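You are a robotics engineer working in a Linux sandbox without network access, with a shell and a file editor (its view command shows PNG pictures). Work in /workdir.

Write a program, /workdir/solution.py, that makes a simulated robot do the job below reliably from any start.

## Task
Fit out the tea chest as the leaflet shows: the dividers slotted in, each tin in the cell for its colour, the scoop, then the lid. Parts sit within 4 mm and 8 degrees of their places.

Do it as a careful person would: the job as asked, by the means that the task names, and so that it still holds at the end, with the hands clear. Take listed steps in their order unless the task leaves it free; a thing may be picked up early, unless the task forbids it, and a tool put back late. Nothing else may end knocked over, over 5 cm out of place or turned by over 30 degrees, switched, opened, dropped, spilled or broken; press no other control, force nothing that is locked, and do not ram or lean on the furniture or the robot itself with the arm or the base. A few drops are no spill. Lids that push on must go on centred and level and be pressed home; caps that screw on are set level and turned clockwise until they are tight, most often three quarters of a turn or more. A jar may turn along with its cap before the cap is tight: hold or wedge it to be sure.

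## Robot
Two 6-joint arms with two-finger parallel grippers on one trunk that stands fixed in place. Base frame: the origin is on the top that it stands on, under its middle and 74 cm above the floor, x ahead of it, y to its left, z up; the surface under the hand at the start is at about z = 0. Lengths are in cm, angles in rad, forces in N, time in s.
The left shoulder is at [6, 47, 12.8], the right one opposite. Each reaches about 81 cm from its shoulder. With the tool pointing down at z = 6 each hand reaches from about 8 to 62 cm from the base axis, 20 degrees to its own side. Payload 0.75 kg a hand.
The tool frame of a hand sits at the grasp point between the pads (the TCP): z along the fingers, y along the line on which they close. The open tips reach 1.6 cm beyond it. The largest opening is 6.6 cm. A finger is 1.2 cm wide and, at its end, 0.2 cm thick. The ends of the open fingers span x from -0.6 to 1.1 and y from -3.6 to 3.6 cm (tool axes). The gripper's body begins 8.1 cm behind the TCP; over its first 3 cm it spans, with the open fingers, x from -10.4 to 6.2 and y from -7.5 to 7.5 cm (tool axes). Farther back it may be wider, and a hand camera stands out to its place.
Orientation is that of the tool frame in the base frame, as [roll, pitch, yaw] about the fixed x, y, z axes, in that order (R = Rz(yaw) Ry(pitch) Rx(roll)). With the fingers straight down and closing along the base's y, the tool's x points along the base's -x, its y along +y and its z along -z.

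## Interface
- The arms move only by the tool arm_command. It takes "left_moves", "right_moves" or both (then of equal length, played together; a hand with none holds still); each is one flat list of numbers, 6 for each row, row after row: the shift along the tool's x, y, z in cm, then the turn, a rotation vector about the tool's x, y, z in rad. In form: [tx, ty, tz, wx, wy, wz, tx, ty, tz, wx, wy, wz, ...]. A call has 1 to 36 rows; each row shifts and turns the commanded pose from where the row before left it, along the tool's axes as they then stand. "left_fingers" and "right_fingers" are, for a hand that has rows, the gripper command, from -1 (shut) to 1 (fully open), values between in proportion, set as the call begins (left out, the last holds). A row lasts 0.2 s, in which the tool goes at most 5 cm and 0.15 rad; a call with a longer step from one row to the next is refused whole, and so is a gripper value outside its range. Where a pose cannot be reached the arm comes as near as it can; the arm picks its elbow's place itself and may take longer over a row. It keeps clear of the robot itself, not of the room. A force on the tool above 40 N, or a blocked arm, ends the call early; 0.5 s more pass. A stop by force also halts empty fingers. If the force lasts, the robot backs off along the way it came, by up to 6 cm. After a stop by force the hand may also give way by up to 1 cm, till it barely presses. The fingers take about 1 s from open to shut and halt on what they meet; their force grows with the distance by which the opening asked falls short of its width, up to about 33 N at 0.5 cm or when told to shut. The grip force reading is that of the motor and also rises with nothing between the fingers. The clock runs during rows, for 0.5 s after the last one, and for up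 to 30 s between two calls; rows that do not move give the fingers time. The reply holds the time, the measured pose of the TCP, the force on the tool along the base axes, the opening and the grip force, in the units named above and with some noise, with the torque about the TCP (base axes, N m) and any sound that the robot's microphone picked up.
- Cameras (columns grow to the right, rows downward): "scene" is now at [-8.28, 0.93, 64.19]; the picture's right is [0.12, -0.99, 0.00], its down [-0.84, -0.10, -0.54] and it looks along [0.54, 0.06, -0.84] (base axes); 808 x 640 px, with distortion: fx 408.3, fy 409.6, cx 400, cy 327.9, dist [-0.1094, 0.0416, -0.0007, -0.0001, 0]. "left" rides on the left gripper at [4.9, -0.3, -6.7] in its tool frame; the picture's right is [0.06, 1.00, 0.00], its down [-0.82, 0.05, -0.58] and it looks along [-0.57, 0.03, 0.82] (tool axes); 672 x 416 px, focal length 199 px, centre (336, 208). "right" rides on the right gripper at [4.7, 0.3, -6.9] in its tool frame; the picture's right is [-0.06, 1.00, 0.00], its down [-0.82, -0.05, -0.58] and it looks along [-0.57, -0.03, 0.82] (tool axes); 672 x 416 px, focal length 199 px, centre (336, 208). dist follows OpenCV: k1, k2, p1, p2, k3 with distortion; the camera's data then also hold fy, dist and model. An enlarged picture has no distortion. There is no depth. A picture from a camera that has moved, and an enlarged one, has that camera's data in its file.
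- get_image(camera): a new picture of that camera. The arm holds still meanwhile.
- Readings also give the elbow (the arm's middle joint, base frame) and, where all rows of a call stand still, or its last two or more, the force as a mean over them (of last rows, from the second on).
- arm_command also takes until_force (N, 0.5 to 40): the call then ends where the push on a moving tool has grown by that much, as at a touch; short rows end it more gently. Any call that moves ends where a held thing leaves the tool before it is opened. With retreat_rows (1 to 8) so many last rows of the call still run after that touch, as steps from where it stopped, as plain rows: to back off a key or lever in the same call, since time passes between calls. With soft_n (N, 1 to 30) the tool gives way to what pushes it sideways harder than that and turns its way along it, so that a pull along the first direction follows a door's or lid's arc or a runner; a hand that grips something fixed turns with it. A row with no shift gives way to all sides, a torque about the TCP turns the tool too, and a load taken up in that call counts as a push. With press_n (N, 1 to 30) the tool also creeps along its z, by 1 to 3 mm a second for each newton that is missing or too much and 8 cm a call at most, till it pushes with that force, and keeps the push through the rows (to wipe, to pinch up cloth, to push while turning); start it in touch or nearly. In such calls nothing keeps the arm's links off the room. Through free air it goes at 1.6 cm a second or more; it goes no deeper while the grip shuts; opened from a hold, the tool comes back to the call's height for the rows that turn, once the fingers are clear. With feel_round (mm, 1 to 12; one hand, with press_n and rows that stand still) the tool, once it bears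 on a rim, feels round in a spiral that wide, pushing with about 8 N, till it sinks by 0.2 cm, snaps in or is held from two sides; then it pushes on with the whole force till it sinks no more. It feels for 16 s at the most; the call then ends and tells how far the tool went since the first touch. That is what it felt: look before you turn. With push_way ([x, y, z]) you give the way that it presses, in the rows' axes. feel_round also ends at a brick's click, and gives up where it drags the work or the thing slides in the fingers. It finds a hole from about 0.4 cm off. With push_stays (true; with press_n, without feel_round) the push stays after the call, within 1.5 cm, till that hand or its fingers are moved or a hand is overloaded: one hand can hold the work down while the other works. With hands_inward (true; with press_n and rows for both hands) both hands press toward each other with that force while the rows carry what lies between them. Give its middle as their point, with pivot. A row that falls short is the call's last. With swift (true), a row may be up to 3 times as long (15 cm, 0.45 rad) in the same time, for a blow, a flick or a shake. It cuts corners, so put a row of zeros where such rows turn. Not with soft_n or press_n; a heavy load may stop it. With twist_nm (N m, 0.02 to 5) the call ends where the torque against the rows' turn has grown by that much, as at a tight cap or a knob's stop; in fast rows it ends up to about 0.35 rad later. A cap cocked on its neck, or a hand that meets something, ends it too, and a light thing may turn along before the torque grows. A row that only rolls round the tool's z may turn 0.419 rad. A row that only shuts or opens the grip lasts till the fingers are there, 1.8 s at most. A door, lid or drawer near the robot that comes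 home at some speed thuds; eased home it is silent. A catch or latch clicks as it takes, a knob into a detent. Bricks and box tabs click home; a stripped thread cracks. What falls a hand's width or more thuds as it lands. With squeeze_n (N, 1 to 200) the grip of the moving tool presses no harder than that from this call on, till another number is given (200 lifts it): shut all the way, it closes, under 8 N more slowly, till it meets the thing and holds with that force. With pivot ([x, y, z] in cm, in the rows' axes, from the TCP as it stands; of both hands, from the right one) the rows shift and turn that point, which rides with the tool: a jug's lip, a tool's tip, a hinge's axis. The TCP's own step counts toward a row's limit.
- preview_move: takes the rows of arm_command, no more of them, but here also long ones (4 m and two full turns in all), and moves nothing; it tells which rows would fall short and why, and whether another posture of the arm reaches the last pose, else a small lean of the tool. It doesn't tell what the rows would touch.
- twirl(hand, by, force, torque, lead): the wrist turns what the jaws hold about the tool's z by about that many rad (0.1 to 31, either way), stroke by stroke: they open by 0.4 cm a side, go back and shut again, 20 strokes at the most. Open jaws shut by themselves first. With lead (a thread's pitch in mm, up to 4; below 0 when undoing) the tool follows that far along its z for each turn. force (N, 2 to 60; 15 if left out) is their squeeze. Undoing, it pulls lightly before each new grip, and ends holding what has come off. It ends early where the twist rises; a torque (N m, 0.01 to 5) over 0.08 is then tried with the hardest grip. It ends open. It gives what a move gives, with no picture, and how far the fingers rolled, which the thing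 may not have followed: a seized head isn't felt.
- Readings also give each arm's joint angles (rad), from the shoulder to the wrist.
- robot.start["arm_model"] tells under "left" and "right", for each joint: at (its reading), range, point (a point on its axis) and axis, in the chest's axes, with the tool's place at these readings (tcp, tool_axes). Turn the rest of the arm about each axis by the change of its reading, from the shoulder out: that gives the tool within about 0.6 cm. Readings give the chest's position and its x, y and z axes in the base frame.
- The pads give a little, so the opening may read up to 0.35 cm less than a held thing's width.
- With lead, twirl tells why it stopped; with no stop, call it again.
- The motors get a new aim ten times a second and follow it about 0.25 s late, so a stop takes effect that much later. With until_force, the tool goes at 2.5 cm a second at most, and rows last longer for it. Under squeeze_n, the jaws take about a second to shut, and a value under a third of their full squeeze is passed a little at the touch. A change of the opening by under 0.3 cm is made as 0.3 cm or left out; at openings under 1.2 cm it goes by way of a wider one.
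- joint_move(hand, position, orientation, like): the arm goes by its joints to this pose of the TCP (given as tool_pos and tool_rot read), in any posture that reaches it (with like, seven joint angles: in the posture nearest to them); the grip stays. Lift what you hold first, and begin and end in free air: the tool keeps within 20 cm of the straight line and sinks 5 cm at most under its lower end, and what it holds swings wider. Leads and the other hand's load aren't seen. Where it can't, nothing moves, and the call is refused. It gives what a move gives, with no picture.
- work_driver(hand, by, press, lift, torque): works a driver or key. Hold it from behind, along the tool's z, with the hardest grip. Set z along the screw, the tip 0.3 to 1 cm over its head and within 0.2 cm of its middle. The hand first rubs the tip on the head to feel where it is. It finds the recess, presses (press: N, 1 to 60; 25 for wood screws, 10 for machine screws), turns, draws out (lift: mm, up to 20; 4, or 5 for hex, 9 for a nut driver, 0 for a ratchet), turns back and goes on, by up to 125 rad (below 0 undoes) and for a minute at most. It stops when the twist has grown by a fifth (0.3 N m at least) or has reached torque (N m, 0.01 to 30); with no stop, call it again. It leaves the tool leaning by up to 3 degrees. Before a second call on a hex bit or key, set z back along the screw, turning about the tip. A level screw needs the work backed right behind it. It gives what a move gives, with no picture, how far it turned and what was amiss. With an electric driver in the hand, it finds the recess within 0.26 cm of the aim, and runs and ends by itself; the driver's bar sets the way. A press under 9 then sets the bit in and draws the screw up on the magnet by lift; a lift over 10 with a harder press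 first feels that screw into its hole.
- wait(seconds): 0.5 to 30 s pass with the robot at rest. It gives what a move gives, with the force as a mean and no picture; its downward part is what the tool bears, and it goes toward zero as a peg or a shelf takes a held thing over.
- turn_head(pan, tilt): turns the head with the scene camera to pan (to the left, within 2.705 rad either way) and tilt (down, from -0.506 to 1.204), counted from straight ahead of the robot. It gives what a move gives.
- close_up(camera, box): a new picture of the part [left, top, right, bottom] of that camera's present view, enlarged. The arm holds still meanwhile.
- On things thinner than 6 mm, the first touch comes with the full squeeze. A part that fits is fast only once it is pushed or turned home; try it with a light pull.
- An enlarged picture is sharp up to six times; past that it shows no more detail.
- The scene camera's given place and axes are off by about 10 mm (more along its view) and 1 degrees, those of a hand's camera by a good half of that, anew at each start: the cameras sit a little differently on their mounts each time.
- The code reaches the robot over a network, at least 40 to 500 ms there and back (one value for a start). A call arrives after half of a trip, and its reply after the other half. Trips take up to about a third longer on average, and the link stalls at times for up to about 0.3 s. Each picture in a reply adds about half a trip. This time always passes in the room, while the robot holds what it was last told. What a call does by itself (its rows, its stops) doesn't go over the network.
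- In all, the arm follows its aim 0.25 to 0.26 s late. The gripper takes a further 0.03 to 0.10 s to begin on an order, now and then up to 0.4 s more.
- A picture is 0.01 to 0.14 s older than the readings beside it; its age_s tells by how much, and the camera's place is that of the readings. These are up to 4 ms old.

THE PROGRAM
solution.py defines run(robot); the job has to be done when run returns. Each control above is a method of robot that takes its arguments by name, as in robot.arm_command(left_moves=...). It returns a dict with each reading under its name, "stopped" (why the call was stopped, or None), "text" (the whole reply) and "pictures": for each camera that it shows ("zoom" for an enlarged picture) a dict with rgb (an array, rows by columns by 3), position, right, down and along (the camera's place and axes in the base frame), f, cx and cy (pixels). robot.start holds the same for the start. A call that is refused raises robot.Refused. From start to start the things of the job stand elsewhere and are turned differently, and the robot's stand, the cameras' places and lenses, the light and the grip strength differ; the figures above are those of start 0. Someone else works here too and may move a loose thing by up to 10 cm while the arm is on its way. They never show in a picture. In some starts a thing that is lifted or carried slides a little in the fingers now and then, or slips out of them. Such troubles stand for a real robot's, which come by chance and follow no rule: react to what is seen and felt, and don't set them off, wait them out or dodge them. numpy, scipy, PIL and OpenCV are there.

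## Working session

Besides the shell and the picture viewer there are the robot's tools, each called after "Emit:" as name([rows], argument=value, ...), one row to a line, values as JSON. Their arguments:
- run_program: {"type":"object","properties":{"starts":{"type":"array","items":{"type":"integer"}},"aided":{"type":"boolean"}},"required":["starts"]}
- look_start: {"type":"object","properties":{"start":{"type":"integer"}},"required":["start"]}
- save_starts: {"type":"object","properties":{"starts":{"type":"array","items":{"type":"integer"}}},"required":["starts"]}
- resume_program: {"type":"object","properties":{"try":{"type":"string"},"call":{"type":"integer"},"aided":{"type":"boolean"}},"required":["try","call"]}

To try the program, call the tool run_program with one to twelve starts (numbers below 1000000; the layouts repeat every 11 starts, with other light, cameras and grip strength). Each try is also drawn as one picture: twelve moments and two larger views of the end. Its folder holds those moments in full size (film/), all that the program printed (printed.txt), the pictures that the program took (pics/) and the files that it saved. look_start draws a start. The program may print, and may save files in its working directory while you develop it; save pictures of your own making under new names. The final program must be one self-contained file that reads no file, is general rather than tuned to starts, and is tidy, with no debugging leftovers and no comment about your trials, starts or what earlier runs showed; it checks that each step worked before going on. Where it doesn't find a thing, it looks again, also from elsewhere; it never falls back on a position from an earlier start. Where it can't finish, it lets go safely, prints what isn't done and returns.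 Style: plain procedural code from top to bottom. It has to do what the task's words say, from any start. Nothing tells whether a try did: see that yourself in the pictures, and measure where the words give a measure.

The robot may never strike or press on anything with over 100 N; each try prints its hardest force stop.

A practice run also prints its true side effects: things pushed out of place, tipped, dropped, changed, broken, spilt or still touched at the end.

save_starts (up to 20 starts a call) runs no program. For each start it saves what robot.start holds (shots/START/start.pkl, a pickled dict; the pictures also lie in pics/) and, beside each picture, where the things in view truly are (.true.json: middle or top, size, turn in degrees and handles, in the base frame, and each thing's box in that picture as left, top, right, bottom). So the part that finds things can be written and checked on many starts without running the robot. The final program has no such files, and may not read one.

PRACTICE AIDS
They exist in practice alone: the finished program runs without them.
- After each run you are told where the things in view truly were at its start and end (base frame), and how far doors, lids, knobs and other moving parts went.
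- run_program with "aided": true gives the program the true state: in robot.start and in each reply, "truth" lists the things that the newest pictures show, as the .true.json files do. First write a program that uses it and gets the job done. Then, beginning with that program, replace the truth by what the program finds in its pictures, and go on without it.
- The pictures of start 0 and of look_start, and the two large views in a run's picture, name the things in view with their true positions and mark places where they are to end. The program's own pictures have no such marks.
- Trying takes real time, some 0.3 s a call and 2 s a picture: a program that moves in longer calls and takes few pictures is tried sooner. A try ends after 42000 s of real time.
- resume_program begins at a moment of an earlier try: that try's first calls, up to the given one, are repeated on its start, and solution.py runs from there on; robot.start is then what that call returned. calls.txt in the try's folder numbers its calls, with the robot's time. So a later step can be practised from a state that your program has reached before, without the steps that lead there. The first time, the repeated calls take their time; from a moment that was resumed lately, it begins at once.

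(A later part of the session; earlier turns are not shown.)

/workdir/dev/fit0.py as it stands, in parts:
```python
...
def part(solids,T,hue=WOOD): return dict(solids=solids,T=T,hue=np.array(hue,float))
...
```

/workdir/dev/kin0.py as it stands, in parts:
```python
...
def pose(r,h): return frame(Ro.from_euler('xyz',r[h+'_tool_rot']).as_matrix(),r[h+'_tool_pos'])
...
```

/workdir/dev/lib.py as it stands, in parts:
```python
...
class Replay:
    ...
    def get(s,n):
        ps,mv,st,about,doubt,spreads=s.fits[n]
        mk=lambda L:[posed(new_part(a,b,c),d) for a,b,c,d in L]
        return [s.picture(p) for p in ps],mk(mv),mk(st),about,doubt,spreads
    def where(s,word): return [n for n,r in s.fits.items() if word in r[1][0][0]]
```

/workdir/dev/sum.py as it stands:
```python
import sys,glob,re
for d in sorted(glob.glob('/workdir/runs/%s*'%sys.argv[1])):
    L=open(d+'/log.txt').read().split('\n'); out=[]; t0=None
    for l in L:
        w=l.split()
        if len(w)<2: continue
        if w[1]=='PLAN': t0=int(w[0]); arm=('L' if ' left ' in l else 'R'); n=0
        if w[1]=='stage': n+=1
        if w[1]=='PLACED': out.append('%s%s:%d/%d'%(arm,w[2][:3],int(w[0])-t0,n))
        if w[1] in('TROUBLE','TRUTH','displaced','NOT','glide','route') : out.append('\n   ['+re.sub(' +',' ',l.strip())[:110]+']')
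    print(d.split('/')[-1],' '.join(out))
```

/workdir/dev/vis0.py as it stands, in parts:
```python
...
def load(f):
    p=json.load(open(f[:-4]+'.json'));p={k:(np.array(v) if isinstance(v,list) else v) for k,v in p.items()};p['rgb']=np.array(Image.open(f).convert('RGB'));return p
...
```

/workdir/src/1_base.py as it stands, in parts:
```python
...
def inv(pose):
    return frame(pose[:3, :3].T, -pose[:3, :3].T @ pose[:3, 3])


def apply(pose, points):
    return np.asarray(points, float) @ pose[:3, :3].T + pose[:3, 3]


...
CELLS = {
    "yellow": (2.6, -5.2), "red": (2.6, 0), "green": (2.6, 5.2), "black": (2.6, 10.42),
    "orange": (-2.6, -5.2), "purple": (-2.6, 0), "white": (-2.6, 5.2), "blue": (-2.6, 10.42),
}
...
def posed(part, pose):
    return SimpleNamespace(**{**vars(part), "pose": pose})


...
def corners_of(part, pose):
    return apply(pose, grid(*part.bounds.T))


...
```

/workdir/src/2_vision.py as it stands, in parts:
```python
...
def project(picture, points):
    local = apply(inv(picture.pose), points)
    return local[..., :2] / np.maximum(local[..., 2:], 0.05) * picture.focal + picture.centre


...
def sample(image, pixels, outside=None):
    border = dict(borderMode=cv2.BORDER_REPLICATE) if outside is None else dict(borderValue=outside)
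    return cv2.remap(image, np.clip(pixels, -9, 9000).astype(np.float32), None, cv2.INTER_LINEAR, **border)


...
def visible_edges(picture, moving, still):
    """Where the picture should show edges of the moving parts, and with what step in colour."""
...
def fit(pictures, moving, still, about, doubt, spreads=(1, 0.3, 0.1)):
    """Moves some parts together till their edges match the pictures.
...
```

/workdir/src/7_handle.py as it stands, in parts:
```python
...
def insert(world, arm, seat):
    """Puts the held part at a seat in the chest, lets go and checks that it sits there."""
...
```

```bash
cd /workdir && python3 dev/sum.py 022; for s in 34 35 36; do echo == $s; awk '/PLAN scoop/{f=1} f' runs/022_start$s/log.txt | grep -v "   fit.*chest" | head -32 | cut -c1-200; done
```

```text
022_start34 Rsho:57/2 Rsho:41/2 Rsho:40/2 Rsho:42/2 Rlon:41/3 Ryel:38/2 Lred:50/2 
   [386 TROUBLE the green tin is not where it was] 
   [394 TRUTH green tea tin [56.7, 24.1, 3.1] -163.0 0] Lgre:42/2 Lbla:41/2 Lora:62/2 Lpur:37/3 Lwhi:44/2 Lblu:41/2 Rsco:46/2 Rlid:35/1
022_start35 Rsho:54/2 Rsho:37/2 Rsho:35/2 Rsho:39/2 Llon:46/3 Lyel:39/2 Lred:38/2 Lgre:37/2 Lbla:33/2 Lora:41/2 Lpur:34/2 Lwhi:31/2 Lblu:39/2 Rsco:49/2 
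   [617 TROUBLE the scoop does not sit in its place] 
   [625 TRUTH tea scoop [30.6, -10.3, 2.0] -90.0 0] 
   [642 TROUBLE stopped in row 6 (right hand): the held thing left the tool; the commanded pose is now the measure] 
   [651 NOT found scoop True 0.08/0.00] 
   [651 NOT found scoop True 0.10/0.00] 
   [651 NOT found scoop True 0.08/0.00] 
   [651 TRUTH tea scoop [30.4, -10.1, 2.0] -90.0 0] 
   [651 displaced scoop 0.00 1.00] 
   [651 NOT found scoop True 0.09/0.00] 
   [651 NOT found scoop True 0.07/0.00] 
   [651 NOT found scoop True 0.06/0.00] 
   [651 TROUBLE the scoop is not to be seen] 
   [670 NOT found scoop True 0.06/0.00] 
   [670 NOT found scoop True 0.12/0.00] 
   [670 NOT found scoop True 0.08/0.00] 
   [670 TRUTH tea scoop [30.4, -10.1, 2.0] -90.0 0] 
   [670 displaced scoop 0.00 1.00] 
   [670 NOT found scoop True 0.08/0.00] 
   [670 NOT found scoop True 0.07/0.00] 
   [670 NOT found scoop True 0.08/0.00] 
   [670 TROUBLE the scoop is not to be seen] 
   [690 NOT found scoop True 0.08/0.00] 
   [690 NOT found scoop True 0.15/0.00] 
   [690 NOT found scoop True 0.07/0.00] 
   [690 TRUTH tea scoop [30.4, -10.1, 2.0] -90.0 0] 
   [690 displaced scoop 0.00 1.00] 
   [690 NOT found scoop True 0.07/0.00] 
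   [690 NOT found scoop True 0.09/0.00] 
   [690 NOT found scoop True 0.07/0.00] 
   [690 TROUBLE the scoop is not to be seen] 
   [709 NOT found scoop True 0.13/0.00] 
   [709 NOT found scoop True 0.12/0.00] 
   [709 NOT found scoop True 0.07/0.00] 
   [709 TRUTH tea scoop [30.4, -10.1, 2.0] -90.0 0] 
   [709 displaced scoop 0.00 1.00] 
   [709 NOT found scoop True 0.07/0.00] 
   [709 NOT found scoop True 0.08/0.00] 
   [709 NOT found scoop True 0.07/0.00] 
   [709 TROUBLE the scoop is not to be seen] 
   [728 NOT found scoop True 0.07/0.00] 
   [728 NOT found scoop True 0.11/0.00] 
   [728 NOT found scoop True 0.07/0.00] 
   [728 TRUTH tea scoop [30.4, -10.1, 2.0] -90.0 0] 
   [728 displaced scoop 0.00 1.00] 
   [728 NOT found scoop True 0.07/0.00] 
   [728 NOT found scoop True 0.10/0.00] 
   [728 NOT found scoop True 0.06/0.00] 
   [728 TROUBLE the scoop is not to be seen]
022_start36 Rsho:55/2 Rsho:41/2 Rsho:44/2 Rsho:43/2 Rlon:45/3 Lyel:50/2 Lred:42/2 Lgre:39/2 Lbla:51/2 Rora:50/2 Lpur:50/2 Lwhi:46/2 Lblu:34/2 Rsco:49/2 
   [707 TROUBLE the scoop does not sit in its place] 
   [716 TRUTH tea scoop [30.7, -15.5, 2.0] -90.0 0] 
   [729 TROUBLE the fingers met something beside the scoop] 
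   [740 TRUTH tea scoop [30.7, -15.5, 2.0] -90.0 0] 
   [760 TROUBLE the fingers met something beside the scoop] 
   [770 TRUTH tea scoop [30.7, -15.5, 2.0] -90.0 0] 
   [787 TROUBLE the fingers met something beside the scoop] 
   [797 TRUTH tea scoop [30.7, -15.5, 2.0] -90.0 0] 
   [813 TROUBLE the fingers met something beside the scoop] 
   [824 TRUTH tea scoop [30.7, -15.5, 2.0] -90.0 0] 
   [840 TROUBLE the fingers met something beside the scoop] 
   [851 TRUTH tea scoop [30.7, -15.5, 2.0] -90.0 0] 
   [864 TROUBLE the fingers met something beside the scoop]
== 34
  661 PLAN scoop right cost 1.68 hold (-2.10 0.00 2.20 | 180.0 0.0 180.0) to (0.00 -10.42 1.00 | 0.0 0.0 0.0) 0.1s
  675    fit 377 scoop q 0.94 n 87 [ 0.06 -0.01 -0.15] [-0.   -0.   -0.29]
  678    fit 378 scoop q 0.89 n 95 [ 0.04 -0.01 -0.1 ] [-0.   -0.    0.07]
  678   pick error [0.12 0.02 0.05] [ 0.25 -0.11  0.27] at [ 44.1 -19.4] dz 0.25
  679   down error [ 0.03 -0.04  0.04] [ 0.24 -0.01  0.02]
  680   gap 1.28 force 33.4 grip (-2.15 0.04 2.10 | -179.9 0.1 -179.4)
  685    fit 382 scoop q 0.62 n 170 [ 0.19 -0.03 -0.22] [ 0.02  0.32 -0.65]
  688    fit 386 scoop q 0.58 n 161 [ 0.05  0.04 -0.1 ] [0.03 0.42 0.62]
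  688   seen error [-0.12  0.04  2.44 -0.08 -0.05  2.33] grip (-1.89 -0.01 1.81 | 180.0 -0.7 -179.5)
  692   read error [ 0.01 -0.14 -0.03  0.   -0.1   0.  ]
  696   read error [ 0.05  0.03 -0.04  0.04  0.06 -0.03]
  696    fit 390 scoop q 0.60 n 131 [-0.05  0.01  0.08] [ 0.03 -0.02  0.45]
  696   seen error [ 0.07  0.05 -0.14  0.09  0.01 -0.12] grip (-1.95 -0.01 1.88 | 180.0 -0.6 -179.0)
  698   stage 3.8 felt [ 0.04  0.02  0.22  0.07 -0.05  0.24] seen [ 0.04  0.02  0.22  0.07 -0.05  0.24] force [0.0, 0.4, 1.6]
  701   stage 1.0 felt [ 0.08  0.08  0.21  0.11 -0.    0.22] seen [ 0.08  0.08  0.21  0.11 -0.    0.22] force [-0.3, -0.3, 1.8]
  707    fit 394 scoop q 0.69 n 134 [ 0.24 -0.06 -0.23] [-0.07  0.2  -1.17]
  707 PLACED scoop q 0.69 [ 0.24 -0.06 -0.23] [-0.07  0.2  -1.17]
  707 PLAN lid right cost 0.50 hold (0.26 -0.45 5.11 | 180.0 -18.9 120.0) to (0.00 0.00 5.00 | 0.0 0.0 -180.0) 1.8s
  715    fit 395 lid q 0.91 n 270 [0.01 0.07 0.18] [-0.01  0.01  0.06]
  717    fit 396 lid q 0.96 n 204 [ 0.    0.04 -0.01] [ 0.01  0.01 -0.01]
  717   pick error [-0.09 -0.05  0.03] [-0.02 -0.15 -0.09] at [ 21.1 -31.7] dz -0.16
  719   down error [-0.   -0.09  0.04] [0.   0.07 0.15]
  720   gap 2.3 force 32.8 grip (-1.19 -0.03 4.88 | 163.1 9.2 118.3)
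  728    fit 400 lid q 0.86 n 997 [-0.06 -0.03  0.08] [-0.4  -0.07 -0.24]
  731    fit 404 lid q 0.84 n 1004 [ 0.01  0.   -0.01] [0.05 0.03 0.05]
  731   seen error [-0.   -0.11  1.27 -0.02 -0.1   1.39] grip (-1.24 -0.02 4.96 | 163.2 9.6 118.2)
  735   read error [-0.01  0.03 -0.11  0.02  0.01  0.01]
  735    fit 408 lid q 0.83 n 1016 [-0.   -0.03  0.01] [-0.2  -0.02 -0.02]
  735   seen error [ 0.01  0.04 -0.09  0.    0.04  0.02] grip (-1.24 -0.03 4.97 | 163.3 9.7 118.2)
  737    fit 412 lid q 0.81 n 949 [-0.02 -0.01 -0.  ] [-0.16  0.04 -0.08]
  737   stage 5.0 felt [ 0.03 -0.07  0.08 -0.03 -0.05  0.14] seen [ 0.03 -0.05  0.12 -0.06 -0.01  0.2 ] force [0.9, 4.4, 7.5]
  742    fit 416 lid q 0.78 n 1197 [0.01 0.05 0.15] [ 0.07 -0.18 -0.23]
== 35
  568 PLAN scoop right cost 1.66 hold (-2.10 0.00 2.20 | 180.0 0.0 180.0) to (0.00 -10.42 1.00 | 0.0 0.0 0.0) 0.1s
  580    fit 383 scoop q 0.87 n 86 [ 0.21 -0.05 -0.26] [-0.    0.01  0.04]
  582    fit 384 scoop q 0.86 n 92 [ 0.06 -0.01 -0.05] [-0.    0.   -0.06]
  582   pick error [0.06 0.   0.05] [0.11 0.11 0.04] at [ 44.36 -13.73] dz 0.31
  583   down error [ 0.05 -0.01  0.06] [ 0.11  0.1  -0.18]
  585   gap 1.28 force 32.0 grip (-2.12 0.05 2.04 | -179.9 0.1 -179.7)
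  590    fit 388 scoop q 0.61 n 152 [ 0.23 -0.04 -0.32] [-0.03  0.28  0.46]
  592    fit 392 scoop q 0.61 n 145 [ 0.04  0.06 -0.07] [-0.02 -0.07  2.45]
  592   seen error [-0.15  0.16  2.41 -0.01 -0.22  2.46] grip (-1.84 -0.09 1.65 | -179.8 -0.1 -176.8)
  595   read error [ 0.02 -0.07 -0.07  0.01 -0.04 -0.05]
  595    fit 396 scoop q 0.67 n 112 [-0.03 -0.02  0.03] [ 0.02  0.63 -1.85]
  595   seen error [ 0.11 -0.2  -0.17 -0.02  0.12 -0.3 ] grip (-1.87 -0.05 1.71 | -179.9 -0.7 -178.6)
  600   read error [ 0.13  0.02 -0.02  0.12  0.03 -0.01]
  603   read error [-0.04  0.07  0.02 -0.05  0.09  0.05]
  603    fit 400 scoop q 0.68 n 118 [-0.03 -0.02  0.02] [ 0.02  0.39 -0.78]
  603   seen error [ 0.03 -0.01 -0.06 -0.02  0.12 -0.1 ] grip (-1.90 -0.05 1.74 | -179.9 -1.1 -179.4)
  605   stage 3.8 felt [ 0.02  0.    0.29 -0.01  0.07  0.19] seen [ 0.02  0.    0.29 -0.01  0.07  0.19] force [-0.1, 0.8, 1.3]
  607   stage 1.0 felt [ 0.11 -0.    0.29  0.09  0.06  0.21] seen [ 0.11 -0.    0.29  0.09  0.06  0.21] force [-0.1, 1.0, 1.7]
  617    fit 404 scoop q 0.56 n 148 [0.23 0.31 0.36] [-0.   -0.05  0.63]
  617 PLACED scoop q 0.56 [0.23 0.31 0.36] [-0.   -0.05  0.63]
  617 TROUBLE the scoop does not sit in its place
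  620   back away left 6.6 None
  620   back away right 1.98 None
  625   try chest [30. -0.] q 0.90 cover 0.38
  625   try chest [30.  -5.2] q 0.56 cover 0.32
  625   try chest [26.4 -2. ] q 0.40 cover 0.31
  625   try chest [35.6 -9.2] q 0.50 cover 0.29
  625   try chest [30.4 -9.2] q 0.29 cover 0.27
  625   try chest [26.4 -7.2] q 0.25 cover 0.17
  625 found chest (30.65 0.28 0.06 | 0.0 0.0 -0.0) 0.34/0.74
  625   TRUTH tea scoop [30.6, -10.3, 2.0] -90.0 0
  625 PLAN scoop right cost 2.58 hold (-2.10 0.00 2.20 | 180.0 0.0 180.0) to (0.00 -10.42 1.00 | 0.0 0.0 0.0) 0.2s
== 36
  658 PLAN scoop right cost 1.63 hold (-2.10 -0.00 2.20 | 180.0 0.0 -0.0) to (0.00 -10.42 1.00 | 0.0 0.0 0.0) 0.1s
  672    fit 387 scoop q 0.82 n 62 [ 0.01 -0.08  0.12] [ 0.   -0.02 -0.13]
  675    fit 388 scoop q 0.94 n 63 [ 0.02 -0.03 -0.06] [ 0.   -0.02 -0.05]
  675   pick error [0.07 0.03 0.16] [-0.21  0.23 -0.38] at [16.48 -9.56] dz -0.05
  677    fit 389 scoop q 0.87 n 62 [-0.    0.02 -0.02] [ 0.   -0.02 -0.01]
  677   pick error [0.1  0.06 0.04] [0.07 0.12 0.05] at [16.49 -9.55] dz -0.03
  678   down error [ 0.   -0.    0.06] [0.09 0.02 0.01]
  680   gap 1.27 force 32.5 grip (2.08 0.12 2.10 | 179.7 -0.1 0.2)
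  686    fit 393 scoop q 0.62 n 143 [-0.04  0.03  0.08] [-0.   -0.64 -0.09]
  689    fit 397 scoop q 0.63 n 138 [-0.01  0.01 -0.01] [ 0.    0.04 -0.09]
  689   seen error [ 0.06 -0.02  2.43  0.05 -0.01  2.4 ] grip (2.03 0.04 2.19 | 179.7 -0.7 0.0)
  693   read error [ 0.04 -0.08 -0.02  0.02 -0.05 -0.04]
  697   read error [ 0.02 -0.07 -0.02  0.02 -0.05 -0.01]
  697    fit 401 scoop q 0.70 n 108 [0.   0.05 0.16] [ 0.02 -1.19  0.17]
  697   seen error [ 0.07 -0.09 -0.21  0.07 -0.09 -0.38] grip (2.01 0.10 2.39 | 179.7 -1.9 0.2)
  699   stage 3.8 felt [ 0.12 -0.15  0.32  0.11 -0.13  0.14] seen [ 0.12 -0.15  0.32  0.11 -0.13  0.14] force [-0.5, 0.1, 1.5]
  702   stage 1.0 felt [ 0.1  -0.17  0.34  0.09 -0.15  0.17] seen [ 0.1  -0.17  0.34  0.09 -0.15  0.17] force [0.2, 0.2, 1.4]
  707    fit 405 scoop q 0.50 n 122 [ 0.37 -0.23  0.05] [ 0.1  -0.13 -1.24]
  707 PLACED scoop q 0.50 [ 0.37 -0.23  0.05] [ 0.1  -0.13 -1.24]
  707 TROUBLE the scoop does not sit in its place
  711   back away left 6.6 None
  711   back away right 1.98 None
  716   try chest [29.6 -5.6] q 0.89 cover 0.40
  716   try chest [ 28.8 -12.4] q 0.27 cover 0.24
  716   try chest [26.8 -8.8] q 0.27 cover 0.28
  716   try chest [ 35.6 -14.8] q 0.40 cover 0.28
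  716   try chest [ 30.8 -16. ] q 0.21 cover 0.25
  716   try chest [ 24.8 -13.2] q 0.30 cover 0.19
  716 found chest (30.49 -5.16 0.01 | 0.0 0.0 -0.4) 0.35/0.77
  716   TRUTH tea scoop [30.7, -15.5, 2.0] -90.0 0
  716 PLAN scoop right cost 3.28 hold (-2.10 0.00 2.20 | 180.0 0.0 180.0) to (0.00 -10.42 1.00 | 0.0 0.0 0.0) 0.2s
  727   pick error [ 0.09 -0.04  0.12] [-0.08 -0.55  0.  ] at [ 30.76 -15.87] dz -0.39
```

```bash
cd /workdir && python3 - <<'E'
import json,glob,pickle
f=sorted(glob.glob('shots/0/pics/*scene*.true.json'))[0]
d=json.load(open(f))
L=d if isinstance(d,list) else d.get('things',d)
seen=set()
for t in L:
    k=t['name'].split()[-1]+t['name'].split()[0][:2]*('divider' in t['name'])
    if k not in seen: seen.add(k); print(t)
s=pickle.load(open('shots/0/start.pkl','rb'))
print(s['arm_model']['left']['range'])
E
cat dev/lib.py | head -50; cat exp.py; cat res.py; ls runs/022_start34 | grep -v '^f[0-9]' | tr '\n' ' '; ls runs/022_start34 | grep -E 'scoop|green' | tr '\n' ' '; du -sh runs; df -h . | tail -1
```

```text
{'name': 'short divider', 'centre': [43.8, -10.9, 2.9], 'size': [10.7, 0.4, 3.4], 'yaw': 2.0, 'tilt': 0, 'foot_top_z': [1.2, 4.6], 'box': [483, 254, 490, 305]}
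{'name': 'long divider', 'centre': [45.6, 12.5, 2.9], 'size': [21.9, 0.4, 3.4], 'yaw': -79.0, 'tilt': 0, 'foot_top_z': [1.2, 4.6], 'box': [315, 252, 425, 269]}
{'name': 'black tea tin', 'centre': [36.9, 61.3, 3.1], 'size': [4.5, 4.5, 6.2], 'yaw': -42.0, 'tilt': 0, 'foot_top_z': [0.0, 6.2], 'box': [111, 254, 149, 291]}
{'name': 'tea scoop', 'centre': [45.3, -4.8, 1.0], 'size': [3.4, 8.7, 2.0], 'yaw': -103.0, 'tilt': 0, 'foot_top_z': [0.0, 2.0], 'box': [445, 258, 466, 295]}
{'name': 'chest lid', 'centre': [20.5, -22.6, 2.7], 'size': [27.6, 12.0, 5.4], 'yaw': -122.0, 'tilt': 0, 'foot_top_z': [0.0, 5.4], 'box': [465, 325, 645, 479]}
{'name': 'tea chest', 'centre': [30.5, 10.0, 3.0], 'size': [27.8, 12.2, 5.9], 'yaw': -90.0, 'tilt': 0, 'foot_top_z': [0.0, 5.9], 'box': [288, 284, 450, 368]}
[[-3.05433, 3.05433], [-1.81514, 1.22173], [0.0, 0.0], [0.03491, 3.10669], [-3.05433, 3.05433], [-1.8326, 2.19911], [-3.05433, 3.05433]]
import glob,pickle,sys
text='\n\n'.join(open(f).read() for f in sorted(glob.glob('/workdir/src/[0-9]*.py'))).replace('#DBGHEAD',open('/workdir/src/dbg.py').read())
exec(compile(text,'lib','exec'))
class Fake:
    class Refused(Exception): pass
    def __init__(s,n): s.start=pickle.load(open('/workdir/shots/%d/start.pkl'%n,'rb'))
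    def joint_move(s,**k): return {**s.start,'stopped':None}

import os,cv2
class Replay:
    def __init__(s,run):
        s.d=sorted(glob.glob('/workdir/runs/%s*'%run))[0]; s.fits={}
        with open(s.d+'/fits.pkl','rb') as f:
            while True:
                try: r=pickle.load(f); s.fits[r[0]]=r[1:]
                except EOFError: break
        if not os.path.exists(s.d+'/keys.pkl'):
            pickle.dump({int(cv2.imread(f).astype(int).sum()):f for f in glob.glob(s.d+'/pics/*.png')},open(s.d+'/keys.pkl','wb'))
        s.keys=pickle.load(open(s.d+'/keys.pkl','rb'))
    def picture(s,p):
        rgb=cv2.imread(s.keys[p['key']])[...,::-1].copy(); T=p['pose']
        pic=new_picture(dict(rgb=rgb,right=T[:3,0],down=T[:3,1],along=T[:3,2],position=T[:3,3],f=p['focal'],cx=p['centre'][0]+.5,cy=p['centre'][1]+.5))
        pic.blind=np.frombuffer(zlib.decompress(p['blind']),np.uint8).reshape(rgb.shape[:2]).copy(); pic.file=s.keys[p['key']]; return pic
    def get(s,n):
        ps,mv,st,about,doubt,spreads=s.fits[n]
        mk=lambda L:[posed(new_part(a,b,c),d) for a,b,c,d in L]
        return [s.picture(p) for p in ps],mk(mv),mk(st),about,doubt,spreads
    def where(s,word): return [n for n,r in s.fits.items() if word in r[1][0][0]]
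"""python3 exp.py exp/foo.py : library + experiment's own run()"""
import sys,glob
text='\n\n'.join(open(f).read().strip('\n')+'\n' for f in sorted(glob.glob('src/[0-8]*.py')))
text=text.replace('#DBGHEAD',open('src/dbg.py').read())+'\n\n'+open(sys.argv[1]).read()
open('solution.py','w').write(text)
import sys,pickle,shutil,glob
d=glob.glob('runs/%s*'%sys.argv[1])[0]; f=d+'/state%02d.pkl'%int(sys.argv[2])
shutil.copy(f,'resume.pkl'); t=pickle.load(open(f,'rb'))[2]
print(d,[l for l in open(d+'/calls.txt') if 'wait' in l and abs(float(l.split()[1])-t)<0.4])
calls.txt film film.png fits.pkl log.txt pics printed.txt solution.py state00.pkl state01.pkl state02.pkl state03.pkl state04.pkl state05.pkl state06.pkl state07.pkl state08.pkl state09.pkl state10.pkl state11.pkl state12.pkl state13.pkl state14.pkl f038_scoop.jpg f039_scoop.jpg f040_scoop.jpg f041_scoop.jpg f042_scoop.jpg f043_scoop.jpg f044_scoop.jpg f045_scoop.jpg f050_green_tin.jpg f051_green_tin.jpg f254_green_tin.jpg f257_green_tin.jpg f258_green_tin.jpg f259_green_tin.jpg f260_green_tin.jpg f264_green_tin.jpg f268_green_tin.jpg f272_green_tin.jpg f276_green_tin.jpg f377_scoop.jpg f378_scoop.jpg f382_scoop.jpg f386_scoop.jpg f390_scoop.jpg f394_scoop.jpg 4.9G	runs
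/dev/vda        252G  6.4G   75G   8% /
```

```bash
cd /workdir && cat > dev/crop.py <<'E'
import sys; sys.path.insert(0,'/workdir/dev')
from lib import *
def crop(pic,part,size=300,overlay=True,margin=0.6):
    px=project(pic,corners_of(part,part.pose)); c=(px.min(0)+px.max(0))/2; h=np.ptp(px,axis=0).max()*margin; s=size/(2*h)
    M=np.array([[s,0,size/2-s*c[0]],[0,s,size/2-s*c[1]]]); im=cv2.warpAffine(pic.rgb,M,(size,size),flags=cv2.INTER_CUBIC)
    if overlay:
        e=visible_edges(pic,[part],[])
        for q in e.pixels: cv2.circle(im,tuple(int(v*16) for v in (M[:,:2]@q+M[:,2])),14,(0,255,255),-1,cv2.LINE_AA,4)
    return im
def fitted(r,n):
    pics,mv,st,about,doubt,sp=r.get(n); m,q=fit(pics,mv,st,about,doubt,sp); return pics,posed(mv[0],m@mv[0].pose)
E
python3 - <<'E'
import sys; sys.path.insert(0,'/workdir/dev')
from crop import *
r=Replay('022_start34'); r2=Replay('022_start36')
ims=[]
for rr,n,k in ((r,45,0),(r,378,0),(r2,388,0),(r,386,1),(r,51,0),(r,259,0),(r,264,1),(r,394,0)):
    pics,p=fitted(rr,n); ims.append(crop(pics[k],p,overlay=p.kind=='scoop'))
cv2.imwrite('/tmp/a.png',np.vstack([np.hstack(ims[:4]),np.hstack(ims[4:])])[...,::-1])
E
```

```text
(no output)
```

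View /tmp/a.png

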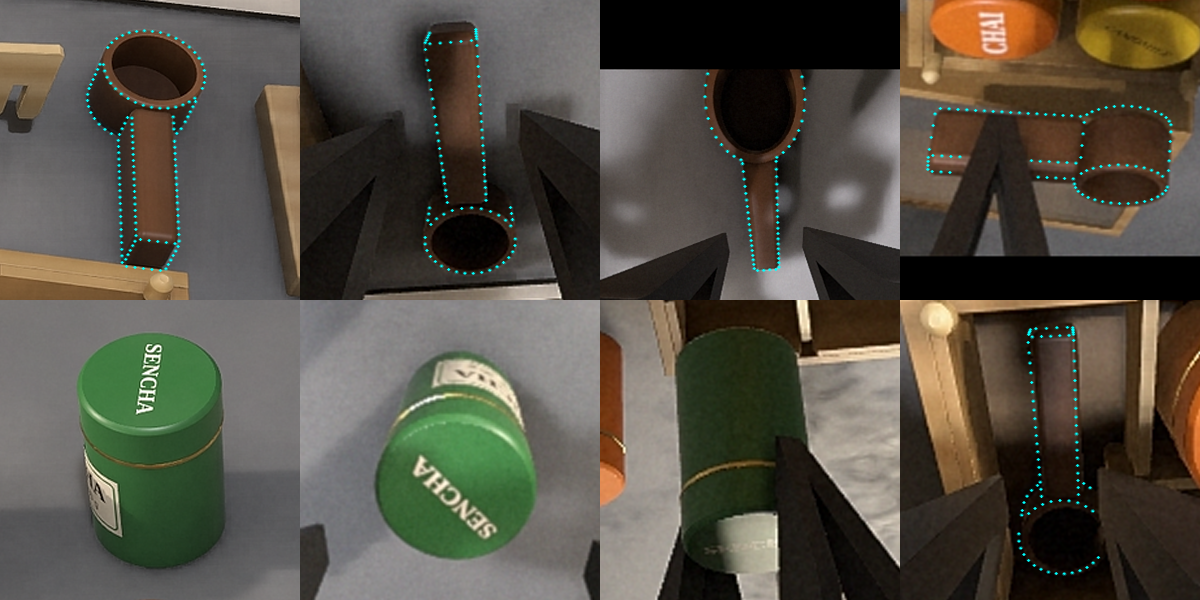

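```bash
cd /workdir && grep -h notches runs/02[012]*/log.txt | awk '{a=$3;b=$4; printf "%.2f/%.2f ", a,b}'; echo; grep -h " found " runs/02[012]*/log.txt | awk '{n=$3; split($NF,q,"/"); k[n]=k[n] " " q[2]} END{for(n in k) print n, k[n]}'; grep -h PLACED runs/02[12]*/log.txt | awk '{n=$3; for(i=1;i<NF;i++) if($i=="q") q=$(i+1); if(!(n in m)||q<m[n]) m[n]=q} END{for(n in m) printf "%s %s; ", n, m[n]}'
python3 - <<'E'
import sys; sys.path.insert(0,'/workdir/dev')
from crop import *
def profile(pic,pose):
    eye=apply(inv(pose),pic.pose[:3,3]); a=np.arctan2(eye[1],eye[0])+np.linspace(-0.9,0.9,13); z=np.arange(0.4,5.81,0.05)
    P=np.stack(np.broadcast_arrays(2.21*np.cos(a)[:,None],2.21*np.sin(a)[:,None],z),-1)
    t=sample(pic.tones,project(pic,apply(pose,P)))
    up,dn=t[:,5:-5]-t[:,10:],t[:,5:-5]-t[:,:-10]
    ridge=np.sqrt(np.maximum((up*dn).sum(2),0))
    return z[5:-5],np.percentile(ridge,30,axis=0)
for run in ('022_start34','022_start35','021_start27','021_start30'):
    r=Replay(run); out=[]
    for c in CELLS:
        ns=[n for n in r.where(c) if r.fits[n][0][0]['focal']>800 and len(r.fits[n][0])==1]
        pics,p=fitted(r,ns[0]); z,v=profile(pics[0],p.pose)
        hi=(z>4.2)&(z<5.0); lo=(z>1.2)&(z<2.0)
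        out.append('%s %.2f@%.2f/%.2f'%(c[:3],v[hi].max(),z[hi][v[hi].argmax()],v[lo].max()))
    print(run,'; '.join(out))
E
```

```text
0.07/0.43 0.01/0.52 0.01/0.52 0.08/0.36 0.01/0.42 0.35/0.02 0.03/0.60 0.01/0.36 0.02/0.45 0.03/0.77 0.01/0.49 0.36/0.01 0.02/0.39 0.01/0.38 0.09/0.36 0.36/0.01 
orange  0.89 0.87 0.79 0.72 0.54 0.61 0.85 0.72 0.70 0.74 0.77 0.84 0.87 0.91 0.74
stand  0.91 0.92 0.91 0.95 0.85 0.84 0.92 0.92 0.90 0.87 0.93 0.86 0.92 0.93 0.92
chest  0.97 0.95 0.95 0.95 0.95 0.95 0.95 0.84 0.95 0.66 0.67 0.67 0.67 0.67 0.67 0.96 0.58 0.97 0.74 0.96 0.96 0.93 0.82 0.97 0.70 0.89 0.84 0.95 0.97 0.85 0.96 0.92 0.84 0.96 0.89 0.97 0.74 0.75 0.75 0.74 0.74 0.74 0.96 0.77 0.78 0.78 0.78 0.78 0.78
purple  0.66 0.73 0.83 0.70 0.47 0.46 0.66 0.59 0.78 0.58 0.76 0.63 0.72 0.76 0.81 0.61
red  0.85 0.82 0.88 0.92 0.69 0.59 0.80 0.70 0.70 0.67 0.87 0.68 0.84 0.78 0.84 0.82
lid  0.96 0.92 0.96 0.86 0.92 0.92 0.96 0.93 0.96 0.96 0.96 0.95 0.96 0.96 0.94 0.96 0.93
rest  0.95 0.92 0.91 0.84 0.87 0.74 0.88 0.84 0.87 0.87 0.86 0.78 0.89 0.83 0.85 0.79
white  0.56 0.71 0.58 0.70 0.69 0.87 0.65 0.63 0.78 0.79 0.58 0.62 0.79 0.75 0.63 0.74
yellow  0.69 0.76 0.65 0.83 0.60 0.53 0.80 0.79 0.85 0.86 0.73 0.69 0.73 0.90 0.72
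short  0.36 0.50 0.62 0.54 0.58 0.50
found  0.00 0.00 0.00 0.00 0.00 0.00 0.00 0.00 0.00 0.00 0.00 0.00 0.00 0.00 0.00 0.00 0.00 0.00 0.00 0.00 0.00 0.00 0.00 0.00 0.00 0.00 0.00 0.00 0.00 0.00
black  0.84 0.76 0.68 0.97 0.77 0.84 0.73 0.91 0.93 0.79 0.85 0.86 0.88 0.70 0.90 0.93
blue  0.66 0.77 0.64 0.76 0.64 0.62 0.87 0.80 0.68 0.82 0.68 0.78 0.82 0.68 0.68
green  0.72 0.82 0.69 0.83 0.71 0.63 0.76 0.78 0.73 0.59 0.78 0.82 0.84 0.85 0.73 0.68
scoop  0.92 0.84 0.85 0.68 0.72 0.81 0.85 0.81 0.70 0.74 0.73 0.75 0.87 0.90 0.72
orange 0.57; purple 0.64; lid 0.72; red 0.58; white 0.64; yellow 0.57; long 0.86; short 0.64; black 0.52; scoop 0.47; blue 0.57; green 0.62; 022_start34 yel 0.28@4.55/0.00; red 0.79@4.60/0.01; gre 0.48@4.65/0.00; bla 0.98@4.60/0.02; ora 0.28@4.60/0.00; pur 0.61@4.55/0.00; whi 0.51@4.60/0.01; blu 0.70@4.65/0.00
022_start35 yel 0.22@4.55/0.00; red 0.68@4.65/0.00; gre 0.66@4.50/0.01; bla 0.93@4.60/0.02; ora 0.28@4.75/0.03; pur 0.68@4.65/0.01; whi 0.21@4.55/0.15; blu 0.57@4.50/0.00
021_start27 yel 0.26@4.70/0.09; red 0.70@4.75/0.05; gre 0.50@4.70/0.03; bla 0.83@4.65/0.04; ora 0.28@4.70/0.02; pur 0.82@4.75/0.02; whi 0.36@4.70/0.16; blu 0.55@4.55/0.02
021_start30 yel 0.24@4.60/0.00; red 0.28@4.45/0.07; gre 0.54@4.70/0.00; bla 0.66@4.65/0.01; ora 0.45@4.55/0.00; pur 0.57@4.55/0.00; whi 0.40@4.60/0.00; blu 0.59@4.50/0.00
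```

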